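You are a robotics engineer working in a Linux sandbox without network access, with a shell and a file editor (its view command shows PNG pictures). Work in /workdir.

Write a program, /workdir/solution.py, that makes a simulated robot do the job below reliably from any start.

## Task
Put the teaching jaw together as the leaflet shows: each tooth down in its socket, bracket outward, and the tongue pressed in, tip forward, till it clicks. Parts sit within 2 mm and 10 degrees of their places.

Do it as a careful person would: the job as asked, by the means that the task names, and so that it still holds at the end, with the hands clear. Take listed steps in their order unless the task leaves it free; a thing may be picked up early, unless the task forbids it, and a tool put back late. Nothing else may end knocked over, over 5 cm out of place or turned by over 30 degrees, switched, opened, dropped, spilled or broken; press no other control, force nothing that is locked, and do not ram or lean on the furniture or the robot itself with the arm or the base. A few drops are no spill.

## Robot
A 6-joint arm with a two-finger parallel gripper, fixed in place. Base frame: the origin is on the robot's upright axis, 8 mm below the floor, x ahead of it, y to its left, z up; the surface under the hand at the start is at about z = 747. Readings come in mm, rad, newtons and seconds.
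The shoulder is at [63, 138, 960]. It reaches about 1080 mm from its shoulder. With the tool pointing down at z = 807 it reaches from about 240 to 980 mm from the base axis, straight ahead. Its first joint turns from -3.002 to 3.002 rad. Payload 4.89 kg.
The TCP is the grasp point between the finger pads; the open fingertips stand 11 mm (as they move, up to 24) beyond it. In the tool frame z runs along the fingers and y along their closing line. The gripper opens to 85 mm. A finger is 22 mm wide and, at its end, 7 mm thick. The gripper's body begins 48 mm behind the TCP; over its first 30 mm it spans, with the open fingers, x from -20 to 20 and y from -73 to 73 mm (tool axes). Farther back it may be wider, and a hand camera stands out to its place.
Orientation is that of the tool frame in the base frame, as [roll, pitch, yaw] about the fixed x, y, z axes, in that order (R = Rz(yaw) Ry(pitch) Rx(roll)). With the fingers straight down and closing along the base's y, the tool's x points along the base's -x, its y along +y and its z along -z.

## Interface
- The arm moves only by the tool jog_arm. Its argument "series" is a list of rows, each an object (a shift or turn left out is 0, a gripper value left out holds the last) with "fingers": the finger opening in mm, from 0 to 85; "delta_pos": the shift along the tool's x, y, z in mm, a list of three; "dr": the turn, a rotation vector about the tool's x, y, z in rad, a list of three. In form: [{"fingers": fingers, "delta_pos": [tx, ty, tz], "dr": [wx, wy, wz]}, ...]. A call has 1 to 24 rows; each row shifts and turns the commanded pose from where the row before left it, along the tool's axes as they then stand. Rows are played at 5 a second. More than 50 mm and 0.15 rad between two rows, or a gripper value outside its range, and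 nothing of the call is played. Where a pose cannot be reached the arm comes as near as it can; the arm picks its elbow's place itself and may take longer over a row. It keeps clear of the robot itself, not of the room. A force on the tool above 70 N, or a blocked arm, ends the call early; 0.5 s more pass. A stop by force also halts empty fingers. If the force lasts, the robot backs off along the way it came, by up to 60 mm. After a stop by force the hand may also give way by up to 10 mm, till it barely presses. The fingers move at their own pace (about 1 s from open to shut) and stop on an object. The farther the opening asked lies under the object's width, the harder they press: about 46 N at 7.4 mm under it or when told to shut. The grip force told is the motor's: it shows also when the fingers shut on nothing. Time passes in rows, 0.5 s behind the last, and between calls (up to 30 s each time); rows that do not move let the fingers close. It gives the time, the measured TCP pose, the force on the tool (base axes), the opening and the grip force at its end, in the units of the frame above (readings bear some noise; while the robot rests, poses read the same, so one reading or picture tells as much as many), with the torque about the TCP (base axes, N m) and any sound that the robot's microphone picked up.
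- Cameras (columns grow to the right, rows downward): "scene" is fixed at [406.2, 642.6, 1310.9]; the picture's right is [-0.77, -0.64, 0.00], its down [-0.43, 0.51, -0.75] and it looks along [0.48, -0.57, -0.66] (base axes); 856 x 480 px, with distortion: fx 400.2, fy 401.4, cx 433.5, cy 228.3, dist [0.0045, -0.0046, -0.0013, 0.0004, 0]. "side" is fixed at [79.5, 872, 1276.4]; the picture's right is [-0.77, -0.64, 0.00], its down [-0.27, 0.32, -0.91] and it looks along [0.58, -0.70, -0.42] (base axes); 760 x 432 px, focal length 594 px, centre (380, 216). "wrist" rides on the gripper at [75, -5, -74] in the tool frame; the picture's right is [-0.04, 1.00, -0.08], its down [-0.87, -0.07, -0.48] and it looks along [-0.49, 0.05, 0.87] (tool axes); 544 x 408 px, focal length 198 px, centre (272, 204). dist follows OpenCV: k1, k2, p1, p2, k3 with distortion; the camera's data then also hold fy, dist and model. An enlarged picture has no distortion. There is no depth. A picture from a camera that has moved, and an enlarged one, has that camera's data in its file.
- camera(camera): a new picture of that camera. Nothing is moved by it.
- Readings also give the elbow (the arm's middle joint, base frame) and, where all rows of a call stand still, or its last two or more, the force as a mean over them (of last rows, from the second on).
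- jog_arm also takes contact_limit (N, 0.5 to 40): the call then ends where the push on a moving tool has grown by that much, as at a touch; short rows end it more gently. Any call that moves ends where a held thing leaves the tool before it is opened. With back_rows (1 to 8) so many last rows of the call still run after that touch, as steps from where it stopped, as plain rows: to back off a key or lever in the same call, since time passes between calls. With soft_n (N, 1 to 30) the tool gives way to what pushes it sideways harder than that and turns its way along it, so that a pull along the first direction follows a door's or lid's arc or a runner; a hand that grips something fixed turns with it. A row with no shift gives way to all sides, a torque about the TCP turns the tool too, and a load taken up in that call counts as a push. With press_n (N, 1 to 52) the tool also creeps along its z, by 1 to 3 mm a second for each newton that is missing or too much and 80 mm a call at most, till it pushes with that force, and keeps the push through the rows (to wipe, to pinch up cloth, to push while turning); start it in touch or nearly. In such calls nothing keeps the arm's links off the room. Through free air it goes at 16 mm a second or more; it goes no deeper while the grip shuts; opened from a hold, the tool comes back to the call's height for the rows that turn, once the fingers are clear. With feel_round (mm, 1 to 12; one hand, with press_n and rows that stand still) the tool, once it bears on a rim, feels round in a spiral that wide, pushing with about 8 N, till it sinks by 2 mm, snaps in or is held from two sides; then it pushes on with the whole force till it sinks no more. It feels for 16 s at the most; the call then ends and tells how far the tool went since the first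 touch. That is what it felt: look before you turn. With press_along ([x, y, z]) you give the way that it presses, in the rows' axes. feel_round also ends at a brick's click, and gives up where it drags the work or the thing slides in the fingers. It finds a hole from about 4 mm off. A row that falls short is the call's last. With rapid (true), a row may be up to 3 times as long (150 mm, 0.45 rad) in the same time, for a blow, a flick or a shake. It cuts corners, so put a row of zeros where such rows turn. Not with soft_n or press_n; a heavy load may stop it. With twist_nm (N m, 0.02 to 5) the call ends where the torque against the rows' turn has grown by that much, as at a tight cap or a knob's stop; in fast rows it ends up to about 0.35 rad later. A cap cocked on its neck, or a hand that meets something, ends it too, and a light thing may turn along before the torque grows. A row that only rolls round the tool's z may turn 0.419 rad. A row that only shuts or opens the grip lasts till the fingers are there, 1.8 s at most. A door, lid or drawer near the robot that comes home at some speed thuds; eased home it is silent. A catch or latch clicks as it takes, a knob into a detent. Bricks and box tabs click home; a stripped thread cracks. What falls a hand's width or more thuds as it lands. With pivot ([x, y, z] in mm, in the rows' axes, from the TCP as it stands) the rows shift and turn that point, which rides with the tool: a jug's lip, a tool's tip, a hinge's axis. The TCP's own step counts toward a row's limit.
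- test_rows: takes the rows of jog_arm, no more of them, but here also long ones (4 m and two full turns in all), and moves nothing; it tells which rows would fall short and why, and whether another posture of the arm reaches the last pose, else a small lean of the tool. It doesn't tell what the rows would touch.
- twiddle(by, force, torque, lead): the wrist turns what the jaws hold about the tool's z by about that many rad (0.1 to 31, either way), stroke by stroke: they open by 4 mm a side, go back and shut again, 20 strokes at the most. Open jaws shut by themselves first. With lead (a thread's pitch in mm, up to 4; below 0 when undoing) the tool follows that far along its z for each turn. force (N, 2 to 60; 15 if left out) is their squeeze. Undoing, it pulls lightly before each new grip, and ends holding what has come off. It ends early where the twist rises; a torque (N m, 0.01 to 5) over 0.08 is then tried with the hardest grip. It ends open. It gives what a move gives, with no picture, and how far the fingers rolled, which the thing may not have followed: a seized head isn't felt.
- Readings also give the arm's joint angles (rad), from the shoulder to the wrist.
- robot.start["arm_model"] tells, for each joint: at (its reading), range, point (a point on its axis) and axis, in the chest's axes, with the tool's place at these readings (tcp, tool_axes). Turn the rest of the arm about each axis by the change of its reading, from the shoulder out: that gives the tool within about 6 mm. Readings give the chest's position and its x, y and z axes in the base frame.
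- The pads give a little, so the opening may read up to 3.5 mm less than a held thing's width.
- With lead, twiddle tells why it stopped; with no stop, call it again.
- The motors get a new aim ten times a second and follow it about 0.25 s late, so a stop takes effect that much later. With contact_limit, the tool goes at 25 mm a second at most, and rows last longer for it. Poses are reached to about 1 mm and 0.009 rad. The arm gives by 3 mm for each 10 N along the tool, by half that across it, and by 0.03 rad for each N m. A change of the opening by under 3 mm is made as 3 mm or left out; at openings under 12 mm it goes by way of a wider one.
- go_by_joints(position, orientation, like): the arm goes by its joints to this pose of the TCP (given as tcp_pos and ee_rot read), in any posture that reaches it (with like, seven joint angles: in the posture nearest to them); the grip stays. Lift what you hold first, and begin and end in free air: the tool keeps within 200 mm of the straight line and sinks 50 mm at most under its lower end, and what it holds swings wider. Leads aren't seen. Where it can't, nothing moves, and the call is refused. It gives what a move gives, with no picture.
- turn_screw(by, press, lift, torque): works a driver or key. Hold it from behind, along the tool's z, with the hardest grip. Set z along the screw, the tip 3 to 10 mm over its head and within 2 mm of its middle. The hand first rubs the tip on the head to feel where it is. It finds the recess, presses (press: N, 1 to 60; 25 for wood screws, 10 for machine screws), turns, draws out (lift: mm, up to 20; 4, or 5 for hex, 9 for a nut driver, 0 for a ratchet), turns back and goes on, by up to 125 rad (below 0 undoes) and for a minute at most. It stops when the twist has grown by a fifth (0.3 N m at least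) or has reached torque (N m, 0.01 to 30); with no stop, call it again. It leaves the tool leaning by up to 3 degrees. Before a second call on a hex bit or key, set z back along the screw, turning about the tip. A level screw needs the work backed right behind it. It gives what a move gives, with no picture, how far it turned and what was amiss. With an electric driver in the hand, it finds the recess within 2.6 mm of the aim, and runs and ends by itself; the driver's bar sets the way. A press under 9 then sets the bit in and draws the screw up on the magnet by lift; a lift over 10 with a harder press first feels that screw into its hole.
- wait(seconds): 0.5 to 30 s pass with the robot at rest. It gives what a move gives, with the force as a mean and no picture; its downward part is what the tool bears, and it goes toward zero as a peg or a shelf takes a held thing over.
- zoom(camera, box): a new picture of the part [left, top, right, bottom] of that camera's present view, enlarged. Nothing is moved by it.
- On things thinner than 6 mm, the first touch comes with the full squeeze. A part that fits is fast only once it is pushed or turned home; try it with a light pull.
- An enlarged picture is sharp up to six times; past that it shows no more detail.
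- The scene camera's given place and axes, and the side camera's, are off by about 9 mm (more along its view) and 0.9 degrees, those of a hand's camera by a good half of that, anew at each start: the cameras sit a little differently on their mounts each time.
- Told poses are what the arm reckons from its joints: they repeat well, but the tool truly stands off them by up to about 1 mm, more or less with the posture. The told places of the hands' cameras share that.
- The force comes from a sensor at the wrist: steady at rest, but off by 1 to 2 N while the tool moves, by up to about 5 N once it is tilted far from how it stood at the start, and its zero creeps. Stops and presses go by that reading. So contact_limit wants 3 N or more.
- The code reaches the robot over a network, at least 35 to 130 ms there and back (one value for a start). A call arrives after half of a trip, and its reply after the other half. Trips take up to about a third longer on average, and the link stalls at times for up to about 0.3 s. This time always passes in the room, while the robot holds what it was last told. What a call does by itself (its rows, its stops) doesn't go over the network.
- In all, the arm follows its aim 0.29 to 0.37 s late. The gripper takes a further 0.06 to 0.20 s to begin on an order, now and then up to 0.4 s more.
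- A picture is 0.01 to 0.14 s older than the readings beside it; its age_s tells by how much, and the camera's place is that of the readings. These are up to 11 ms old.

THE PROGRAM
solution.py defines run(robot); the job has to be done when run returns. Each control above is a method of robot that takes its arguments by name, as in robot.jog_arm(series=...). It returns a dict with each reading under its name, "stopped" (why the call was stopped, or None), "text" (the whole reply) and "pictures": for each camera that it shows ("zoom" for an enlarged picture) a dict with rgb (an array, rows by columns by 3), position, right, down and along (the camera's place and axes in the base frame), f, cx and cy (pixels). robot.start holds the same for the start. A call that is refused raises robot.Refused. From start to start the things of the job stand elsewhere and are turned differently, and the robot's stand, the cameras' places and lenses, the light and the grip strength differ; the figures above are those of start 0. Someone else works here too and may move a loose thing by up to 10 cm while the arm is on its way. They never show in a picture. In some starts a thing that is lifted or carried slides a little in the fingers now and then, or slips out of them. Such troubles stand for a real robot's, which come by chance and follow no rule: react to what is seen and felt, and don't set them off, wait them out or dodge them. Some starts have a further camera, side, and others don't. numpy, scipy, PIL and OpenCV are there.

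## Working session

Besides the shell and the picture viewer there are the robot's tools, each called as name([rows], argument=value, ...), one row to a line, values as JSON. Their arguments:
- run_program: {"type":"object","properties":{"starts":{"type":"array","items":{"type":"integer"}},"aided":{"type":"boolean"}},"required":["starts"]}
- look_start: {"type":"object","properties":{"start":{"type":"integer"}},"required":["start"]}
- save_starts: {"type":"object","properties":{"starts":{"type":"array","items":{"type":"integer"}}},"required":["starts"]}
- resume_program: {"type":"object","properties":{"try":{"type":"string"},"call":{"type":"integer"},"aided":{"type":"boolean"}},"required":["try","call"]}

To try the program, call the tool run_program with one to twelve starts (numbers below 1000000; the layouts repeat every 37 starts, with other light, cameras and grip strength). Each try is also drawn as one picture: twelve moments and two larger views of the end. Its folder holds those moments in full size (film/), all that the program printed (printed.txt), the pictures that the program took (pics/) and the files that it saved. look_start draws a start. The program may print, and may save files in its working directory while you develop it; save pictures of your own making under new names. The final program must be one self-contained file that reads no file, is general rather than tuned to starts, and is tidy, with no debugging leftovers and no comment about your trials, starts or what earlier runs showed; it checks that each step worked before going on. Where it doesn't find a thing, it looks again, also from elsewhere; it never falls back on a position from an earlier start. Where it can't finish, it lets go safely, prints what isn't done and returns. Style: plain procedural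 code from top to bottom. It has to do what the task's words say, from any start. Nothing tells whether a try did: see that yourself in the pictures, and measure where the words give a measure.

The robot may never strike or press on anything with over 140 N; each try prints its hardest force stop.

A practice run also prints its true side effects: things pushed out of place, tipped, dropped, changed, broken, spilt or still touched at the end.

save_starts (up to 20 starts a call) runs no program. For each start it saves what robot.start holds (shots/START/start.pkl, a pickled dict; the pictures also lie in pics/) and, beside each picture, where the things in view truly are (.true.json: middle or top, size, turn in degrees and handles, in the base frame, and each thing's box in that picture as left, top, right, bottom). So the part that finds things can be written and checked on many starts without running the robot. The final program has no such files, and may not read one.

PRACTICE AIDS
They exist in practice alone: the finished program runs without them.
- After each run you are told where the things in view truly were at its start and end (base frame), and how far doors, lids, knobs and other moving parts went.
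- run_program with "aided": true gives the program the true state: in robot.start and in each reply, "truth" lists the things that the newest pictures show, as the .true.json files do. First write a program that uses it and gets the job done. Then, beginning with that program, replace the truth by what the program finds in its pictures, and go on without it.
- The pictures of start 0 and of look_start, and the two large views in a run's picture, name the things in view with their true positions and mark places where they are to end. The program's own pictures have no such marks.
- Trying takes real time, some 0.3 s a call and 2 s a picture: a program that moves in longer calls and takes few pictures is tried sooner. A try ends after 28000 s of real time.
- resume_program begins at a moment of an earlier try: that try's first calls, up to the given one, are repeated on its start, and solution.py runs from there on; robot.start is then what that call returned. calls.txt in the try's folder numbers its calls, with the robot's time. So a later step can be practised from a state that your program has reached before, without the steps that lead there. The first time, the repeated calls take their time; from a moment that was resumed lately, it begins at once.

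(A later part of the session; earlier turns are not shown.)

run_program(starts=[2,6,11,15,16,20,28,29,31,33,36], aided=true)

```text
start 2: the program ran to its end; ended at 1951 s after 891 calls; force stops 0; side effects: none; picture: runs/019_start2/film.png
truly, at the start (base frame, mm): teaching jaw middle [678.0, 384.0, 771.0], turned -102.0 degrees; incisor middle [677.0, 568.0, 781.0], turned 76.0 degrees; incisor middle [824.0, 690.0, 752.0], turned -83.0 degrees; incisor middle [544.0, 213.0, 752.0], turned -84.0 degrees; incisor middle [727.0, 124.0, 781.0], turned 85.0 degrees; canine tooth middle [801.0, 608.0, 785.0], turned -87.0 degrees; canine tooth middle [664.0, 69.0, 785.0], turned 56.0 degrees; premolar middle [744.0, 617.0, 780.0], turned 76.0 degrees; premolar middle [859.0, 83.0, 754.0], turned 94.0 degrees; premolar middle [792.0, 549.0, 782.0], turned 97.0 degrees; premolar middle [818.0, 296.0, 754.0], turned -69.0 degrees; large molar middle [524.0, 510.0, 771.0], turned 143.0 degrees; large molar middle [721.0, 64.0, 780.0], turned -84.0 degrees; small molar middle [669.0, 129.0, 779.0], turned 104.0 degrees; small molar middle [734.0, 558.0, 780.0], turned 171.0 degrees; model tongue middle [782.0, 55.0, 788.0], turned -5.0 degrees
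truly, at the end (base frame, mm): teaching jaw middle [678.0, 384.0, 771.0], turned -102.0 degrees; incisor middle [616.0, 407.0, 797.0], turned -114.0 degrees; incisor middle [615.0, 371.0, 797.0], turned -72.0 degrees; incisor middle [612.0, 389.0, 797.0], turned -91.0 degrees; incisor middle [626.0, 423.0, 797.0], turned -135.0 degrees; canine tooth middle [643.0, 435.0, 800.0], turned -150.0 degrees; canine tooth middle [625.0, 352.0, 800.0], turned -54.0 degrees; premolar middle [687.0, 449.0, 796.0], turned -170.0 degrees; premolar middle [640.0, 336.0, 796.0], turned -43.0 degrees; premolar middle [664.0, 444.0, 796.0], turned -163.0 degrees; premolar middle [659.0, 321.0, 796.0], turned -33.0 degrees; large molar middle [685.0, 307.0, 795.0], turned -23.0 degrees; large molar middle [716.0, 451.0, 795.0], turned 179.0 degrees; small molar middle [717.0, 296.0, 794.0], turned -15.0 degrees; small molar middle [750.0, 447.0, 794.0], turned 170.0 degrees; model tongue middle [706.0, 378.0, 788.0], turned -102.0 degrees
Looking again, since stopped in row 24: the held thing left the tool; the commanded pose is now the measured one.
Looking again, since stopped in row 8: the held thing left the tool; the commanded pose is now the measured one.
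Looking again, since the fingers missed the incisor.
Looking again, since the fingers missed the incisor.
The jaw is put together.

start 6: the program ran to its end; ended at 9409 s after 4006 calls; force stops 0; side effects: none; picture: runs/019_start6/film.png
truly, at the start (base frame, mm): teaching jaw middle [582.0, 335.0, 773.0], turned -173.0 degrees; incisor middle [415.0, 507.0, 754.0], turned -112.0 degrees; incisor middle [639.0, 693.0, 754.0], turned 32.0 degrees; incisor middle [463.0, 187.0, 754.0], turned -42.0 degrees; incisor middle [660.0, 142.0, 783.0], turned 106.0 degrees; canine tooth middle [605.0, 575.0, 786.0], turned -77.0 degrees; canine tooth middle [610.0, 75.0, 787.0], turned -111.0 degrees; premolar middle [548.0, 572.0, 782.0], turned -92.0 degrees; premolar middle [488.0, 156.0, 756.0], turned -109.0 degrees; premolar middle [608.0, 516.0, 784.0], turned 78.0 degrees; premolar middle [727.0, 399.0, 756.0], turned 48.0 degrees; large molar middle [491.0, 569.0, 781.0], turned 93.0 degrees; large molar middle [667.0, 83.0, 782.0], turned 108.0 degrees; small molar middle [603.0, 134.0, 780.0], turned -77.0 degrees; small molar middle [551.0, 513.0, 781.0], turned -96.0 degrees; model tongue middle [727.0, 87.0, 789.0], turned -173.0 degrees
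truly, at the end (base frame, mm): teaching jaw middle [582.0, 335.0, 773.0], turned -173.0 degrees; incisor middle [415.0, 507.0, 754.0], turned -112.0 degrees; incisor middle [639.0, 693.0, 754.0], turned 32.0 degrees; incisor middle [463.0, 187.0, 754.0], turned -42.0 degrees; incisor middle [660.0, 142.0, 783.0], turned 102.0 degrees; canine tooth middle [605.0, 575.0, 786.0], turned -77.0 degrees; canine tooth middle [610.0, 75.0, 787.0], turned -111.0 degrees; premolar middle [548.0, 572.0, 782.0], turned -92.0 degrees; premolar middle [488.0, 156.0, 756.0], turned -109.0 degrees; premolar middle [608.0, 516.0, 784.0], turned 78.0 degrees; premolar middle [727.0, 399.0, 756.0], turned 48.0 degrees; large molar middle [491.0, 569.0, 781.0], turned 93.0 degrees; large molar middle [667.0, 83.0, 782.0], turned 106.0 degrees; small molar middle [513.0, 270.0, 796.0], turned -86.0 degrees; small molar middle [551.0, 513.0, 781.0], turned -96.0 degrees; model tongue middle [727.0, 87.0, 789.0], turned -173.0 degrees
Looking again, since no loose small molar was found.
Looking again, since no loose small molar was found.
Looking again, since no loose small molar was found.
Looking again, since no loose small molar was found.
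Looking again, since the arm fell short of its aim.
Looking again, since no loose small molar was found.
Looking again, since no loose small molar was found.
Looking again, since no loose small molar was found.
Looking again, since no loose small molar was found.
Looking again, since no loose small molar was found.
Looking again, since no loose small molar was found.
Looking again, since no loose small molar was found.
Looking again, since no loose small molar was found.
Looking again, since no loose small molar was found.
Looking again, since no loose small molar was found.
Looking again, since no loose small molar was found.
Looking again, since no loose small molar was found.
Not in place: incisor, incisor, incisor, incisor, canine, canine, premolar, premolar, premolar, premolar, large molar, large molar, small molar, tongue

start 11: the program ran to its end; ended at 1062 s after 518 calls; force stops 0; side effects: none; picture: runs/019_start11/film.png
truly, at the start (base frame, mm): teaching jaw middle [587.0, 322.0, 760.0], turned -89.0 degrees; incisor middle [780.0, 587.0, 741.0], turned 165.0 degrees; incisor middle [619.0, 645.0, 741.0], turned -130.0 degrees; incisor middle [450.0, 111.0, 741.0], turned -25.0 degrees; incisor middle [664.0, 105.0, 772.0], turned -110.0 degrees; canine tooth middle [643.0, 565.0, 775.0], turned -107.0 degrees; canine tooth middle [543.0, -23.0, 743.0], turned -7.0 degrees; premolar middle [584.0, 554.0, 770.0], turned 105.0 degrees; premolar middle [786.0, -32.0, 743.0], turned 66.0 degrees; premolar middle [655.0, 504.0, 770.0], turned 101.0 degrees; premolar middle [743.0, 216.0, 743.0], turned 43.0 degrees; large molar middle [421.0, 452.0, 760.0], turned 155.0 degrees; large molar middle [653.0, 43.0, 769.0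], turned 80.0 degrees; small molar middle [605.0, 115.0, 768.0], turned 86.0 degrees; small molar middle [596.0, 493.0, 769.0], turned -68.0 degrees; model tongue middle [715.0, 28.0, 778.0], turned -10.0 degrees
truly, at the end (base frame, mm): teaching jaw middle [587.0, 322.0, 760.0], turned -89.0 degrees; incisor middle [518.0, 330.0, 787.0], turned -103.0 degrees; incisor middle [518.0, 311.0, 787.0], turned -82.0 degrees; incisor middle [526.0, 293.0, 787.0], turned -57.0 degrees; incisor middle [525.0, 348.0, 787.0], turned -122.0 degrees; canine tooth middle [539.0, 365.0, 790.0], turned -138.0 degrees; canine tooth middle [540.0, 277.0, 790.0], turned -41.0 degrees; premolar middle [580.0, 389.0, 786.0], turned -160.0 degrees; premolar middle [560.0, 263.0, 786.0], turned -29.0 degrees; premolar middle [582.0, 254.0, 786.0], turned -20.0 degrees; premolar middle [558.0, 379.0, 786.0], turned -149.0 degrees; large molar middle [611.0, 245.0, 785.0], turned -11.0 degrees; large molar middle [610.0, 398.0, 785.0], turned -168.0 degrees; small molar middle [646.0, 242.0, 785.0], turned -2.0 degrees; small molar middle [644.0, 403.0, 785.0], turned -177.0 degrees; model tongue middle [617.0, 322.0, 778.0], turned -90.0 degrees
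The jaw is put together.

start 15: the program ran to its end; ended at 1765 s after 951 calls; force stops 0; side effects: none; picture: runs/019_start15/film.png
truly, at the start (base frame, mm): teaching jaw middle [707.0, 364.0, 762.0], turned -102.0 degrees; incisor middle [890.0, 665.0, 742.0], turned -26.0 degrees; incisor middle [800.0, 743.0, 742.0], turned -51.0 degrees; incisor middle [555.0, 204.0, 742.0], turned 114.0 degrees; incisor middle [737.0, 167.0, 772.0], turned 91.0 degrees; canine tooth middle [756.0, 643.0, 775.0], turned -125.0 degrees; canine tooth middle [672.0, 114.0, 775.0], turned 88.0 degrees; premolar middle [700.0, 659.0, 770.0], turned 74.0 degrees; premolar middle [542.0, 312.0, 745.0], turned 180.0 degrees; premolar middle [740.0, 585.0, 770.0], turned 74.0 degrees; premolar middle [851.0, 253.0, 745.0], turned 102.0 degrees; large molar middle [520.0, 509.0, 762.0], turned 30.0 degrees; large molar middle [730.0, 107.0, 771.0], turned -7.0 degrees; small molar middle [679.0, 174.0, 769.0], turned -89.0 degrees; small molar middle [683.0, 601.0, 770.0], turned 84.0 degrees; model tongue middle [790.0, 96.0, 778.0], turned 175.0 degrees
truly, at the end (base frame, mm): teaching jaw middle [707.0, 364.0, 762.0], turned -102.0 degrees; incisor middle [897.0, 669.0, 742.0], turned -22.0 degrees; incisor middle [644.0, 388.0, 788.0], turned -114.0 degrees; incisor middle [640.0, 369.0, 788.0], turned -91.0 degrees; incisor middle [643.0, 351.0, 788.0], turned -69.0 degrees; canine tooth middle [671.0, 416.0, 791.0], turned -150.0 degrees; canine tooth middle [653.0, 332.0, 791.0], turned -55.0 degrees; premolar middle [715.0, 430.0, 787.0], turned -171.0 degrees; premolar middle [693.0, 425.0, 787.0], turned -166.0 degrees; premolar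 middle [688.0, 301.0, 787.0], turned -34.0 degrees; premolar middle [669.0, 315.0, 787.0], turned -42.0 degrees; large molar middle [714.0, 287.0, 786.0], turned -24.0 degrees; large molar middle [745.0, 432.0, 786.0], turned 179.0 degrees; small molar middle [746.0, 276.0, 785.0], turned -17.0 degrees; small molar middle [779.0, 428.0, 785.0], turned 170.0 degrees; model tongue middle [790.0, 95.0, 778.0], turned 175.0 degrees
Looking again, since the hand cannot get at a loose incisor.
Looking again, since the hand cannot get at a loose incisor.
Looking again, since the hand cannot get at a loose incisor.
Looking again, since the hand cannot get at a loose incisor.
Looking again, since the hand cannot get at a loose incisor.
Looking again, since the hand cannot get at a loose incisor.
Looking again, since the hand cannot get at a loose incisor.
Looking again, since the hand cannot get at a loose incisor.
Looking again, since the hand cannot get at a loose incisor.
Looking again, since the hand cannot get at a loose incisor.
Looking again, since the hand cannot get at a loose incisor.
Looking again, since the hand cannot get at a loose incisor.
Looking again, since the hand cannot get at a loose incisor.
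Looking again, since the hand cannot get at a loose incisor.
Looking again, since the hand cannot get at a loose incisor.
Looking again, since the hand cannot get at a loose incisor.
Looking again, since the hand cannot get at a loose incisor.
Not in place: incisor, tongue

start 16: the program ran to its end; ended at 1013 s after 524 calls; force stops 0; side effects: none; picture: runs/019_start16/film.png
truly, at the start (base frame, mm): teaching jaw middle [727.0, 231.0, 771.0], turned 164.0 degrees; incisor middle [938.0, 525.0, 752.0], turned -81.0 degrees; incisor middle [744.0, 575.0, 752.0], turned 22.0 degrees; incisor middle [926.0, -24.0, 754.0], turned 115.0 degrees; incisor middle [739.0, 17.0, 781.0], turned -73.0 degrees; canine tooth middle [788.0, 501.0, 783.0], turned -91.0 degrees; canine tooth middle [694.0, -50.0, 784.0], turned 123.0 degrees; premolar middle [732.0, 502.0, 779.0], turned 89.0 degrees; premolar middle [585.0, 99.0, 754.0], turned 97.0 degrees; premolar middle [787.0, 443.0, 779.0], turned 89.0 degrees; premolar middle [792.0, 38.0, 779.0], turned -84.0 degrees; large molar middle [676.0, 504.0, 778.0], turned 89.0 degrees; large molar middle [750.0, -41.0, 778.0], turned 100.0 degrees; small molar middle [684.0, 7.0, 778.0], turned 11.0 degrees; small molar middle [731.0, 444.0, 778.0], turned 96.0 degrees; model tongue middle [808.0, -33.0, 787.0], turned 10.0 degrees
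truly, at the end (base frame, mm): teaching jaw middle [727.0, 231.0, 771.0], turned 164.0 degrees; incisor middle [753.0, 290.0, 796.0], turned 153.0 degrees; incisor middle [718.0, 293.0, 796.0], turned -164.0 degrees; incisor middle [736.0, 295.0, 796.0], turned 177.0 degrees; incisor middle [768.0, 279.0, 796.0], turned 135.0 degrees; canine tooth middle [779.0, 262.0, 799.0], turned 116.0 degrees; canine tooth middle [699.0, 285.0, 799.0], turned -152.0 degrees; premolar middle [790.0, 219.0, 795.0], turned 95.0 degrees; premolar middle [682.0, 271.0, 795.0], turned -135.0 degrees; premolar middle [667.0, 254.0, 795.0], turned -127.0 degrees; premolar middle [786.0, 241.0, 795.0], turned 104.0 degrees; large molar middle [789.0, 190.0, 794.0], turned 86.0 degrees; large molar middle [652.0, 229.0, 794.0], turned -117.0 degrees; small molar middle [639.0, 200.0, 794.0], turned -109.0 degrees; small molar middle [784.0, 158.0, 793.0], turned 74.0 degrees; model tongue middle [719.0, 204.0, 787.0], turned 164.0 degrees
Looking again, since the hand cannot get at a loose incisor.
The jaw is put together.

start 20: the program ran to its end; ended at 2225 s after 1085 calls; force stops 0; side effects: none; picture: runs/019_start20/film.png
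truly, at the start (base frame, mm): teaching jaw middle [696.0, 401.0, 772.0], turned -91.0 degrees; incisor middle [898.0, 656.0, 753.0], turned -173.0 degrees; incisor middle [783.0, 664.0, 783.0], turned -89.0 degrees; incisor middle [581.0, 292.0, 753.0], turned 150.0 degrees; incisor middle [755.0, 212.0, 782.0], turned -81.0 degrees; canine tooth middle [725.0, 672.0, 786.0], turned 109.0 degrees; canine tooth middle [700.0, 147.0, 785.0], turned -83.0 degrees; premolar middle [667.0, 680.0, 781.0], turned -93.0 degrees; premolar middle [584.0, 229.0, 755.0], turned 101.0 degrees; premolar middle [717.0, 612.0, 781.0], turned 77.0 degrees; premolar middle [824.0, 394.0, 755.0], turned -75.0 degrees; large molar middle [532.0, 524.0, 772.0], turned -105.0 degrees; large molar middle [759.0, 151.0, 782.0], turned 83.0 degrees; small molar middle [696.0, 208.0, 781.0], turned -105.0 degrees; small molar middle [659.0, 620.0, 781.0], turned -75.0 degrees; model tongue middle [821.0, 151.0, 789.0], turned 4.0 degrees
truly, at the end (base frame, mm): teaching jaw middle [696.0, 401.0, 772.0], turned -91.0 degrees; incisor middle [909.0, 657.0, 753.0], turned 161.0 degrees; incisor middle [629.0, 412.0, 798.0], turned -103.0 degrees; incisor middle [629.0, 393.0, 798.0], turned -82.0 degrees; incisor middle [637.0, 429.0, 798.0], turned -120.0 degrees; canine tooth middle [650.0, 359.0, 802.0], turned -43.0 degrees; canine tooth middle [651.0, 445.0, 802.0], turned -138.0 degrees; premolar middle [691.0, 467.0, 797.0], turned -159.0 degrees; premolar middle [668.0, 345.0, 797.0], turned -30.0 degrees; premolar middle [690.0, 335.0, 797.0], turned -23.0 degrees; premolar middle [670.0, 458.0, 797.0], turned -151.0 degrees; large molar middle [718.0, 326.0, 796.0], turned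 -13.0 degrees; large molar middle [720.0, 475.0, 797.0], turned -171.0 degrees; small molar middle [752.0, 322.0, 796.0], turned -4.0 degrees; small molar middle [754.0, 479.0, 796.0], turned -178.0 degrees; model tongue middle [820.0, 152.0, 789.0], turned 4.0 degrees
Looking again, since the hand cannot get at a loose incisor.
Looking again, since the hand cannot get at a loose incisor.
Looking again, since the hand cannot get at a loose incisor.
Looking again, since the hand cannot get at a loose incisor.
Looking again, since the hand cannot get at a loose incisor.
Looking again, since the hand cannot get at a loose incisor.
Looking again, since the hand cannot get at a loose incisor.
Looking again, since the hand cannot get at a loose incisor.
Looking again, since the hand cannot get at a loose incisor.
Looking again, since the hand cannot get at a loose incisor.
Looking again, since the hand cannot get at a loose incisor.
Looking again, since the hand cannot get at a loose incisor.
Looking again, since the hand cannot get at a loose incisor.
Looking again, since the hand cannot get at a loose incisor.
Looking again, since the hand cannot get at a loose incisor.
Looking again, since the hand cannot get at a loose incisor.
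Looking again, since the hand cannot get at a loose incisor.
Not in place: incisor, tongue

start 28: the program ran to its end; ended at 906 s after 485 calls; force stops 0; side effects: none; picture: runs/019_start28/film.png
truly, at the start (base frame, mm): teaching jaw middle [741.0, 300.0, 756.0], turned -92.0 degrees; incisor middle [742.0, 442.0, 737.0], turned 126.0 degrees; incisor middle [871.0, 569.0, 766.0], turned -87.0 degrees; incisor middle [641.0, 152.0, 738.0], turned -180.0 degrees; incisor middle [806.0, 92.0, 767.0], turned 107.0 degrees; canine tooth middle [815.0, 571.0, 769.0], turned -65.0 degrees; canine tooth middle [757.0, 27.0, 770.0], turned 109.0 degrees; premolar middle [758.0, 573.0, 765.0], turned -84.0 degrees; premolar middle [906.0, -46.0, 740.0], turned -176.0 degrees; premolar middle [812.0, 513.0, 765.0], turned 88.0 degrees; premolar middle [864.0, 158.0, 740.0], turned -26.0 degrees; large molar middle [629.0, 506.0, 756.0], turned 173.0 degrees; large molar middle [813.0, 33.0, 765.0], turned 104.0 degrees; small molar middle [750.0, 85.0, 764.0], turned -173.0 degrees; small molar middle [756.0, 515.0, 764.0], turned -78.0 degrees; model tongue middle [873.0, 37.0, 772.0], turned -173.0 degrees
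truly, at the end (base frame, mm): teaching jaw middle [741.0, 300.0, 756.0], turned -92.0 degrees; incisor middle [682.0, 276.0, 781.0], turned -60.0 degrees; incisor middle [685.0, 328.0, 781.0], turned -125.0 degrees; incisor middle [676.0, 293.0, 781.0], turned -80.0 degrees; incisor middle [677.0, 312.0, 781.0], turned -104.0 degrees; canine tooth middle [698.0, 343.0, 784.0], turned -142.0 degrees; canine tooth middle [695.0, 260.0, 784.0], turned -44.0 degrees; premolar middle [738.0, 363.0, 780.0], turned -158.0 degrees; premolar middle [713.0, 246.0, 780.0], turned -32.0 degrees; premolar middle [733.0, 236.0, 780.0], turned -23.0 degrees; premolar middle [717.0, 355.0, 780.0], turned -153.0 degrees; large molar middle [760.0, 227.0, 779.0], turned -15.0 degrees; large molar middle [766.0, 371.0, 779.0], turned -171.0 degrees; small molar middle [792.0, 222.0, 779.0], turned -5.0 degrees; small molar middle [799.0, 373.0, 779.0], turned -180.0 degrees; model tongue middle [769.0, 299.0, 772.0], turned -93.0 degrees
The jaw is put together.

start 29: the program ran to its end; ended at 1056 s after 549 calls; force stops 0; side effects: none; picture: runs/019_start29/film.png
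truly, at the start (base frame, mm): teaching jaw middle [683.0, 247.0, 772.0], turned -178.0 degrees; incisor middle [654.0, 387.0, 752.0], turned 63.0 degrees; incisor middle [677.0, 644.0, 752.0], turned -45.0 degrees; incisor middle [570.0, 9.0, 782.0], turned 94.0 degrees; incisor middle [685.0, 80.0, 783.0], turned -93.0 degrees; canine tooth middle [664.0, 546.0, 786.0], turned 66.0 degrees; canine tooth middle [630.0, 14.0, 785.0], turned 91.0 degrees; premolar middle [604.0, 544.0, 781.0], turned 93.0 degrees; premolar middle [770.0, -52.0, 755.0], turned -52.0 degrees; premolar middle [665.0, 484.0, 781.0], turned -81.0 degrees; premolar middle [758.0, 404.0, 755.0], turned -147.0 degrees; large molar middle [521.0, 391.0, 772.0], turned -10.0 degrees; large molar middle [689.0, 18.0, 782.0], turned -63.0 degrees; small molar middle [625.0, 75.0, 780.0], turned -94.0 degrees; small molar middle [606.0, 482.0, 780.0], turned 1.0 degrees; model tongue middle [752.0, 18.0, 789.0], turned -176.0 degrees
truly, at the end (base frame, mm): teaching jaw middle [683.0, 247.0, 772.0], turned -178.0 degrees; incisor middle [708.0, 308.0, 799.0], turned 152.0 degrees; incisor middle [654.0, 307.0, 799.0], turned -147.0 degrees; incisor middle [690.0, 315.0, 799.0], turned 170.0 degrees; incisor middle [671.0, 315.0, 799.0], turned -165.0 degrees; canine tooth middle [725.0, 295.0, 802.0], turned 134.0 degrees; canine tooth middle [638.0, 292.0, 802.0], turned -130.0 degrees; premolar middle [615.0, 250.0, 798.0], turned -110.0 degrees; premolar middle [739.0, 276.0, 798.0], turned 123.0 degrees; premolar middle [750.0, 255.0, 798.0], turned 113.0 degrees; premolar middle [625.0, 273.0, 798.0], turned -119.0 degrees; large molar middle [608.0, 221.0, 797.0], turned -102.0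 degrees; large molar middle [759.0, 225.0, 797.0], turned 103.0 degrees; small molar middle [604.0, 187.0, 796.0], turned -90.0 degrees; small molar middle [764.0, 191.0, 796.0], turned 93.0 degrees; model tongue middle [683.0, 217.0, 789.0], turned -178.0 degrees
Looking again, since stopped in row 1: the held thing left the tool; the commanded pose is now the measured one.
Looking again, since stopped in row 11: the held thing left the tool; the commanded pose is now the measured one.
The jaw is put together.

start 31: the program ran to its end; ended at 3593 s after 1744 calls; force stops 0; side effects: none; picture: runs/019_start31/film.png
truly, at the start (base frame, mm): teaching jaw middle [679.0, 306.0, 766.0], turned -107.0 degrees; incisor middle [671.0, 442.0, 746.0], turned -156.0 degrees; incisor middle [826.0, 638.0, 746.0], turned -176.0 degrees; incisor middle [660.0, 15.0, 777.0], turned -93.0 degrees; incisor middle [770.0, 89.0, 776.0], turned -89.0 degrees; canine tooth middle [799.0, 569.0, 779.0], turned 75.0 degrees; canine tooth middle [718.0, 22.0, 780.0], turned -95.0 degrees; premolar middle [740.0, 576.0, 775.0], turned 90.0 degrees; premolar middle [899.0, -15.0, 749.0], turned 73.0 degrees; premolar middle [792.0, 508.0, 776.0], turned -108.0 degrees; premolar middle [886.0, 424.0, 749.0], turned -157.0 degrees; large molar middle [531.0, 419.0, 766.0], turned 171.0 degrees; large molar middle [777.0, 29.0, 776.0], turned 83.0 degrees; small molar middle [712.0, 82.0, 773.0], turned 96.0 degrees; small molar middle [733.0, 515.0, 773.0], turned 83.0 degrees; model tongue middle [839.0, 32.0, 782.0], turned -174.0 degrees
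truly, at the end (base frame, mm): teaching jaw middle [679.0, 306.0, 766.0], turned -107.0 degrees; incisor middle [613.0, 316.0, 792.0], turned -95.0 degrees; incisor middle [871.0, 618.0, 746.0], turned 24.0 degrees; incisor middle [618.0, 334.0, 792.0], turned -122.0 degrees; incisor middle [614.0, 297.0, 792.0], turned -79.0 degrees; canine tooth middle [623.0, 278.0, 795.0], turned -57.0 degrees; canine tooth middle [647.0, 360.0, 795.0], turned -156.0 degrees; premolar middle [693.0, 371.0, 791.0], turned -176.0 degrees; premolar middle [670.0, 367.0, 791.0], turned -167.0 degrees; premolar middle [655.0, 244.0, 791.0], turned -36.0 degrees; premolar middle [638.0, 260.0, 791.0], turned -46.0 degrees; large molar middle [680.0, 228.0, 790.0], turned -28.0 degrees; large molar middle [723.0, 371.0, 790.0], turned 175.0 degrees; small molar middle [712.0, 214.0, 789.0], turned -20.0 degrees; small molar middle [756.0, 365.0, 789.0], turned 166.0 degrees; model tongue middle [839.0, 32.0, 782.0], turned -174.0 degrees
Looking again, since the fingers missed the incisor.
Looking again, since the hand cannot get at a loose incisor.
Looking again, since no loose incisor was found.
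Looking again, since no loose incisor was found.
Looking again, since the hand cannot get at a loose incisor.
Looking again, since no loose incisor was found.
Looking again, since no loose incisor was found.
Looking again, since no loose incisor was found.
Looking again, since no loose incisor was found.
Looking again, since the hand cannot get at a loose incisor.
Looking again, since no loose incisor was found.
Looking again, since no loose incisor was found.
Looking again, since the hand cannot get at a loose incisor.
Looking again, since no loose incisor was found.
Looking again, since the hand cannot get at a loose incisor.
Looking again, since the hand cannot get at a loose incisor.
Looking again, since no loose incisor was found.
Not in place: incisor, tongue

start 33: the program ran to its end; ended at 1167 s after 607 calls; force stops 0; side effects: none; picture: runs/019_start33/film.png
truly, at the start (base frame, mm): teaching jaw middle [680.0, 280.0, 756.0], turned 84.0 degrees; incisor middle [902.0, 464.0, 737.0], turned -25.0 degrees; incisor middle [691.0, 661.0, 738.0], turned -102.0 degrees; incisor middle [540.0, 117.0, 738.0], turned 10.0 degrees; incisor middle [757.0, 83.0, 765.0], turned 90.0 degrees; canine tooth middle [735.0, 549.0, 769.0], turned 87.0 degrees; canine tooth middle [699.0, 24.0, 769.0], turned -63.0 degrees; premolar middle [680.0, 563.0, 764.0], turned -99.0 degrees; premolar middle [647.0, -66.0, 739.0], turned -80.0 degrees; premolar middle [721.0, 492.0, 766.0], turned 89.0 degrees; premolar middle [872.0, 192.0, 739.0], turned 99.0 degrees; large molar middle [624.0, 576.0, 766.0], turned -83.0 degrees; large molar middle [756.0, 24.0, 764.0], turned 99.0 degrees; small molar middle [699.0, 84.0, 764.0], turned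 -180.0 degrees; small molar middle [666.0, 505.0, 765.0], turned 99.0 degrees; model tongue middle [817.0, 20.0, 772.0], turned 180.0 degrees
truly, at the end (base frame, mm): teaching jaw middle [680.0, 280.0, 756.0], turned 84.0 degrees; incisor middle [735.0, 248.0, 781.0], turned 51.0 degrees; incisor middle [744.0, 264.0, 781.0], turned 72.0 degrees; incisor middle [746.0, 282.0, 781.0], turned 96.0 degrees; incisor middle [741.0, 300.0, 781.0], turned 118.0 degrees; canine tooth middle [729.0, 317.0, 784.0], turned 127.0 degrees; canine tooth middle [720.0, 233.0, 784.0], turned 36.0 degrees; premolar middle [678.0, 215.0, 780.0], turned 14.0 degrees; premolar middle [711.0, 332.0, 780.0], turned 145.0 degrees; premolar middle [691.0, 344.0, 780.0], turned 155.0 degrees; premolar middle [700.0, 222.0, 780.0], turned 24.0 degrees; large molar middle [650.0, 210.0, 779.0], turned 7.0 degrees; large molar middle [664.0, 354.0, 779.0], turned 162.0 degrees; small molar middle [632.0, 362.0, 779.0], turned 171.0 degrees; small molar middle [616.0, 209.0, 779.0], turned -3.0 degrees; model tongue middle [651.0, 283.0, 772.0], turned 85.0 degrees
Looking again, since stopped in row 1: the held thing left the tool; the commanded pose is now the measured one.
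Looking again, since stopped in row 1: the held thing left the tool; the commanded pose is now the measured one.
Looking again, since the fingers missed the incisor.
The jaw is put together.

start 36: the program ran to its end; ended at 2089 s after 1024 calls; force stops 0; side effects: none; picture: runs/019_start36/film.png
truly, at the start (base frame, mm): teaching jaw middle [656.0, 346.0, 762.0], turned 178.0 degrees; incisor middle [882.0, 660.0, 742.0], turned -51.0 degrees; incisor middle [793.0, 715.0, 742.0], turned -170.0 degrees; incisor middle [871.0, 102.0, 742.0], turned -43.0 degrees; incisor middle [752.0, 171.0, 772.0], turned 94.0 degrees; canine tooth middle [748.0, 635.0, 776.0], turned 88.0 degrees; canine tooth middle [696.0, 105.0, 776.0], turned -59.0 degrees; premolar middle [689.0, 649.0, 771.0], turned -99.0 degrees; premolar middle [633.0, 163.0, 771.0], turned 100.0 degrees; premolar middle [733.0, 575.0, 771.0], turned 77.0 degrees; premolar middle [812.0, 269.0, 744.0], turned -67.0 degrees; large molar middle [686.0, 488.0, 762.0], turned -77.0 degrees; large molar middle [756.0, 109.0, 770.0], turned -84.0 degrees; small molar middle [692.0, 167.0, 770.0], turned -175.0 degrees; small molar middle [675.0, 588.0, 769.0], turned 77.0 degrees; model tongue middle [820.0, 109.0, 779.0], turned 4.0 degrees
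truly, at the end (base frame, mm): teaching jaw middle [656.0, 346.0, 762.0], turned 178.0 degrees; incisor middle [896.0, 670.0, 742.0], turned -24.0 degrees; incisor middle [668.0, 414.0, 789.0], turned 165.0 degrees; incisor middle [649.0, 415.0, 789.0], turned -170.0 degrees; incisor middle [631.0, 408.0, 789.0], turned -151.0 degrees; canine tooth middle [614.0, 395.0, 792.0], turned -136.0 degrees; canine tooth middle [702.0, 392.0, 792.0], turned 131.0 degrees; premolar middle [724.0, 350.0, 788.0], turned 106.0 degrees; premolar middle [715.0, 372.0, 788.0], turned 116.0 degrees; premolar middle [600.0, 375.0, 788.0], turned -121.0 degrees; premolar middle [589.0, 355.0, 788.0], turned -113.0 degrees; large molar middle [579.0, 325.0, 787.0], turned -103.0 degrees; large molar middle [732.0, 320.0, 787.0], turned 100.0 degrees; small molar middle [574.0, 291.0, 786.0], turned -95.0 degrees; small molar middle [735.0, 285.0, 786.0], turned 93.0 degrees; model tongue middle [818.0, 109.0, 779.0], turned 4.0 degrees
Looking again, since the fingers missed the incisor.
Looking again, since the hand cannot get at a loose incisor.
Looking again, since the hand cannot get at a loose incisor.
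Looking again, since the hand cannot get at a loose incisor.
Looking again, since the hand cannot get at a loose incisor.
Looking again, since the hand cannot get at a loose incisor.
Looking again, since the hand cannot get at a loose incisor.
Looking again, since the hand cannot get at a loose incisor.
Looking again, since the hand cannot get at a loose incisor.
Looking again, since the hand cannot get at a loose incisor.
Looking again, since the hand cannot get at a loose incisor.
Looking again, since the hand cannot get at a loose incisor.
Looking again, since the hand cannot get at a loose incisor.
Looking again, since the hand cannot get at a loose incisor.
Looking again, since the hand cannot get at a loose incisor.
Looking again, since the hand cannot get at a loose incisor.
Looking again, since the hand cannot get at a loose incisor.
Not in place: incisor, tongue
```

```bash
cd /workdir && ls && wc -l src/*.py && cat summ.sh && cat build.py
```

```text
build.py
c1.py
c2.py
c3.py
cal.pkl
cal5.pkl
cal6.pkl
core.py
dev.py
dev0.py
ed.py
g1.py
items.pkl
items2.pkl
j1.py
j2.py
j3.py
j4.py
j5.py
j6.py
k1.py
k2.py
k3.py
k4.py
k5.py
k6.py
k7.py
l1.py
l2.py
l3.py
leaf.pkl
mont.py
pics
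rp.py
runs
sh.py
shapes.pkl
shots
solution.py
src
start0
summ.sh
t1.py
t2.py
t3.py
t4.py
tab.py
tmp
    94 src/base0.py
    46 src/devtail.py
    23 src/e1.py
    28 src/e2.py
    38 src/e3.py
    40 src/e4.py
    53 src/e5.py
    63 src/e6.py
    49 src/e7.py
    92 src/f_tmp.py
    52 src/hooks.py
    51 src/p10_run.py
   107 src/p1_geom.py
   137 src/p2_parts.py
   186 src/p3_arm.py
   110 src/p4_pics.py
   143 src/p5_jaw.py
    91 src/p6_room.py
   268 src/p7_fit.py
   147 src/p8_plan.py
   272 src/p9_do.py
    46 src/v_tmp.py
  2136 total
#!/bin/bash
# summ.sh NNN
for d in $(ls -d runs/$1_start* | sort -V); do echo "== $d $(grep 'FINAL\|^cpu' $d/dlog.txt | tr '\n' ' ') laid $(grep -c '^lay_down' $d/dlog.txt) maxmiss $(grep '^inspect' $d/dlog.txt | head -n -2 | awk '{print $5}' | sort -g | tail -1)"; grep "best_drag\|MOVED\| NO \|  ! \|FAILED\|^press.*False\|WRONG.*s$\|Error" $d/dlog.txt | cut -c1-${2:-110} | head -${3:-14}; done
import sys,glob,re
parts=sorted(glob.glob('/workdir/src/p[0-9]*_*.py'),key=lambda f:int(re.search(r'/p(\d+)_',f).group(1)))
src=''.join(open(f).read() for f in parts)
open('/workdir/core.py','w').write(src)
if 'final' not in sys.argv:
    import os
    hooks=open('/workdir/src/hooks.py').read() if os.path.exists('/workdir/src/hooks.py') else ''
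    src+=open('/workdir/src/devtail.py').read().replace('#HOOKS',hooks)
    for f in sys.argv[1:]: src+=open(f).read()
open('/workdir/solution.py','w').write(src); compile(src,'s','exec')
```

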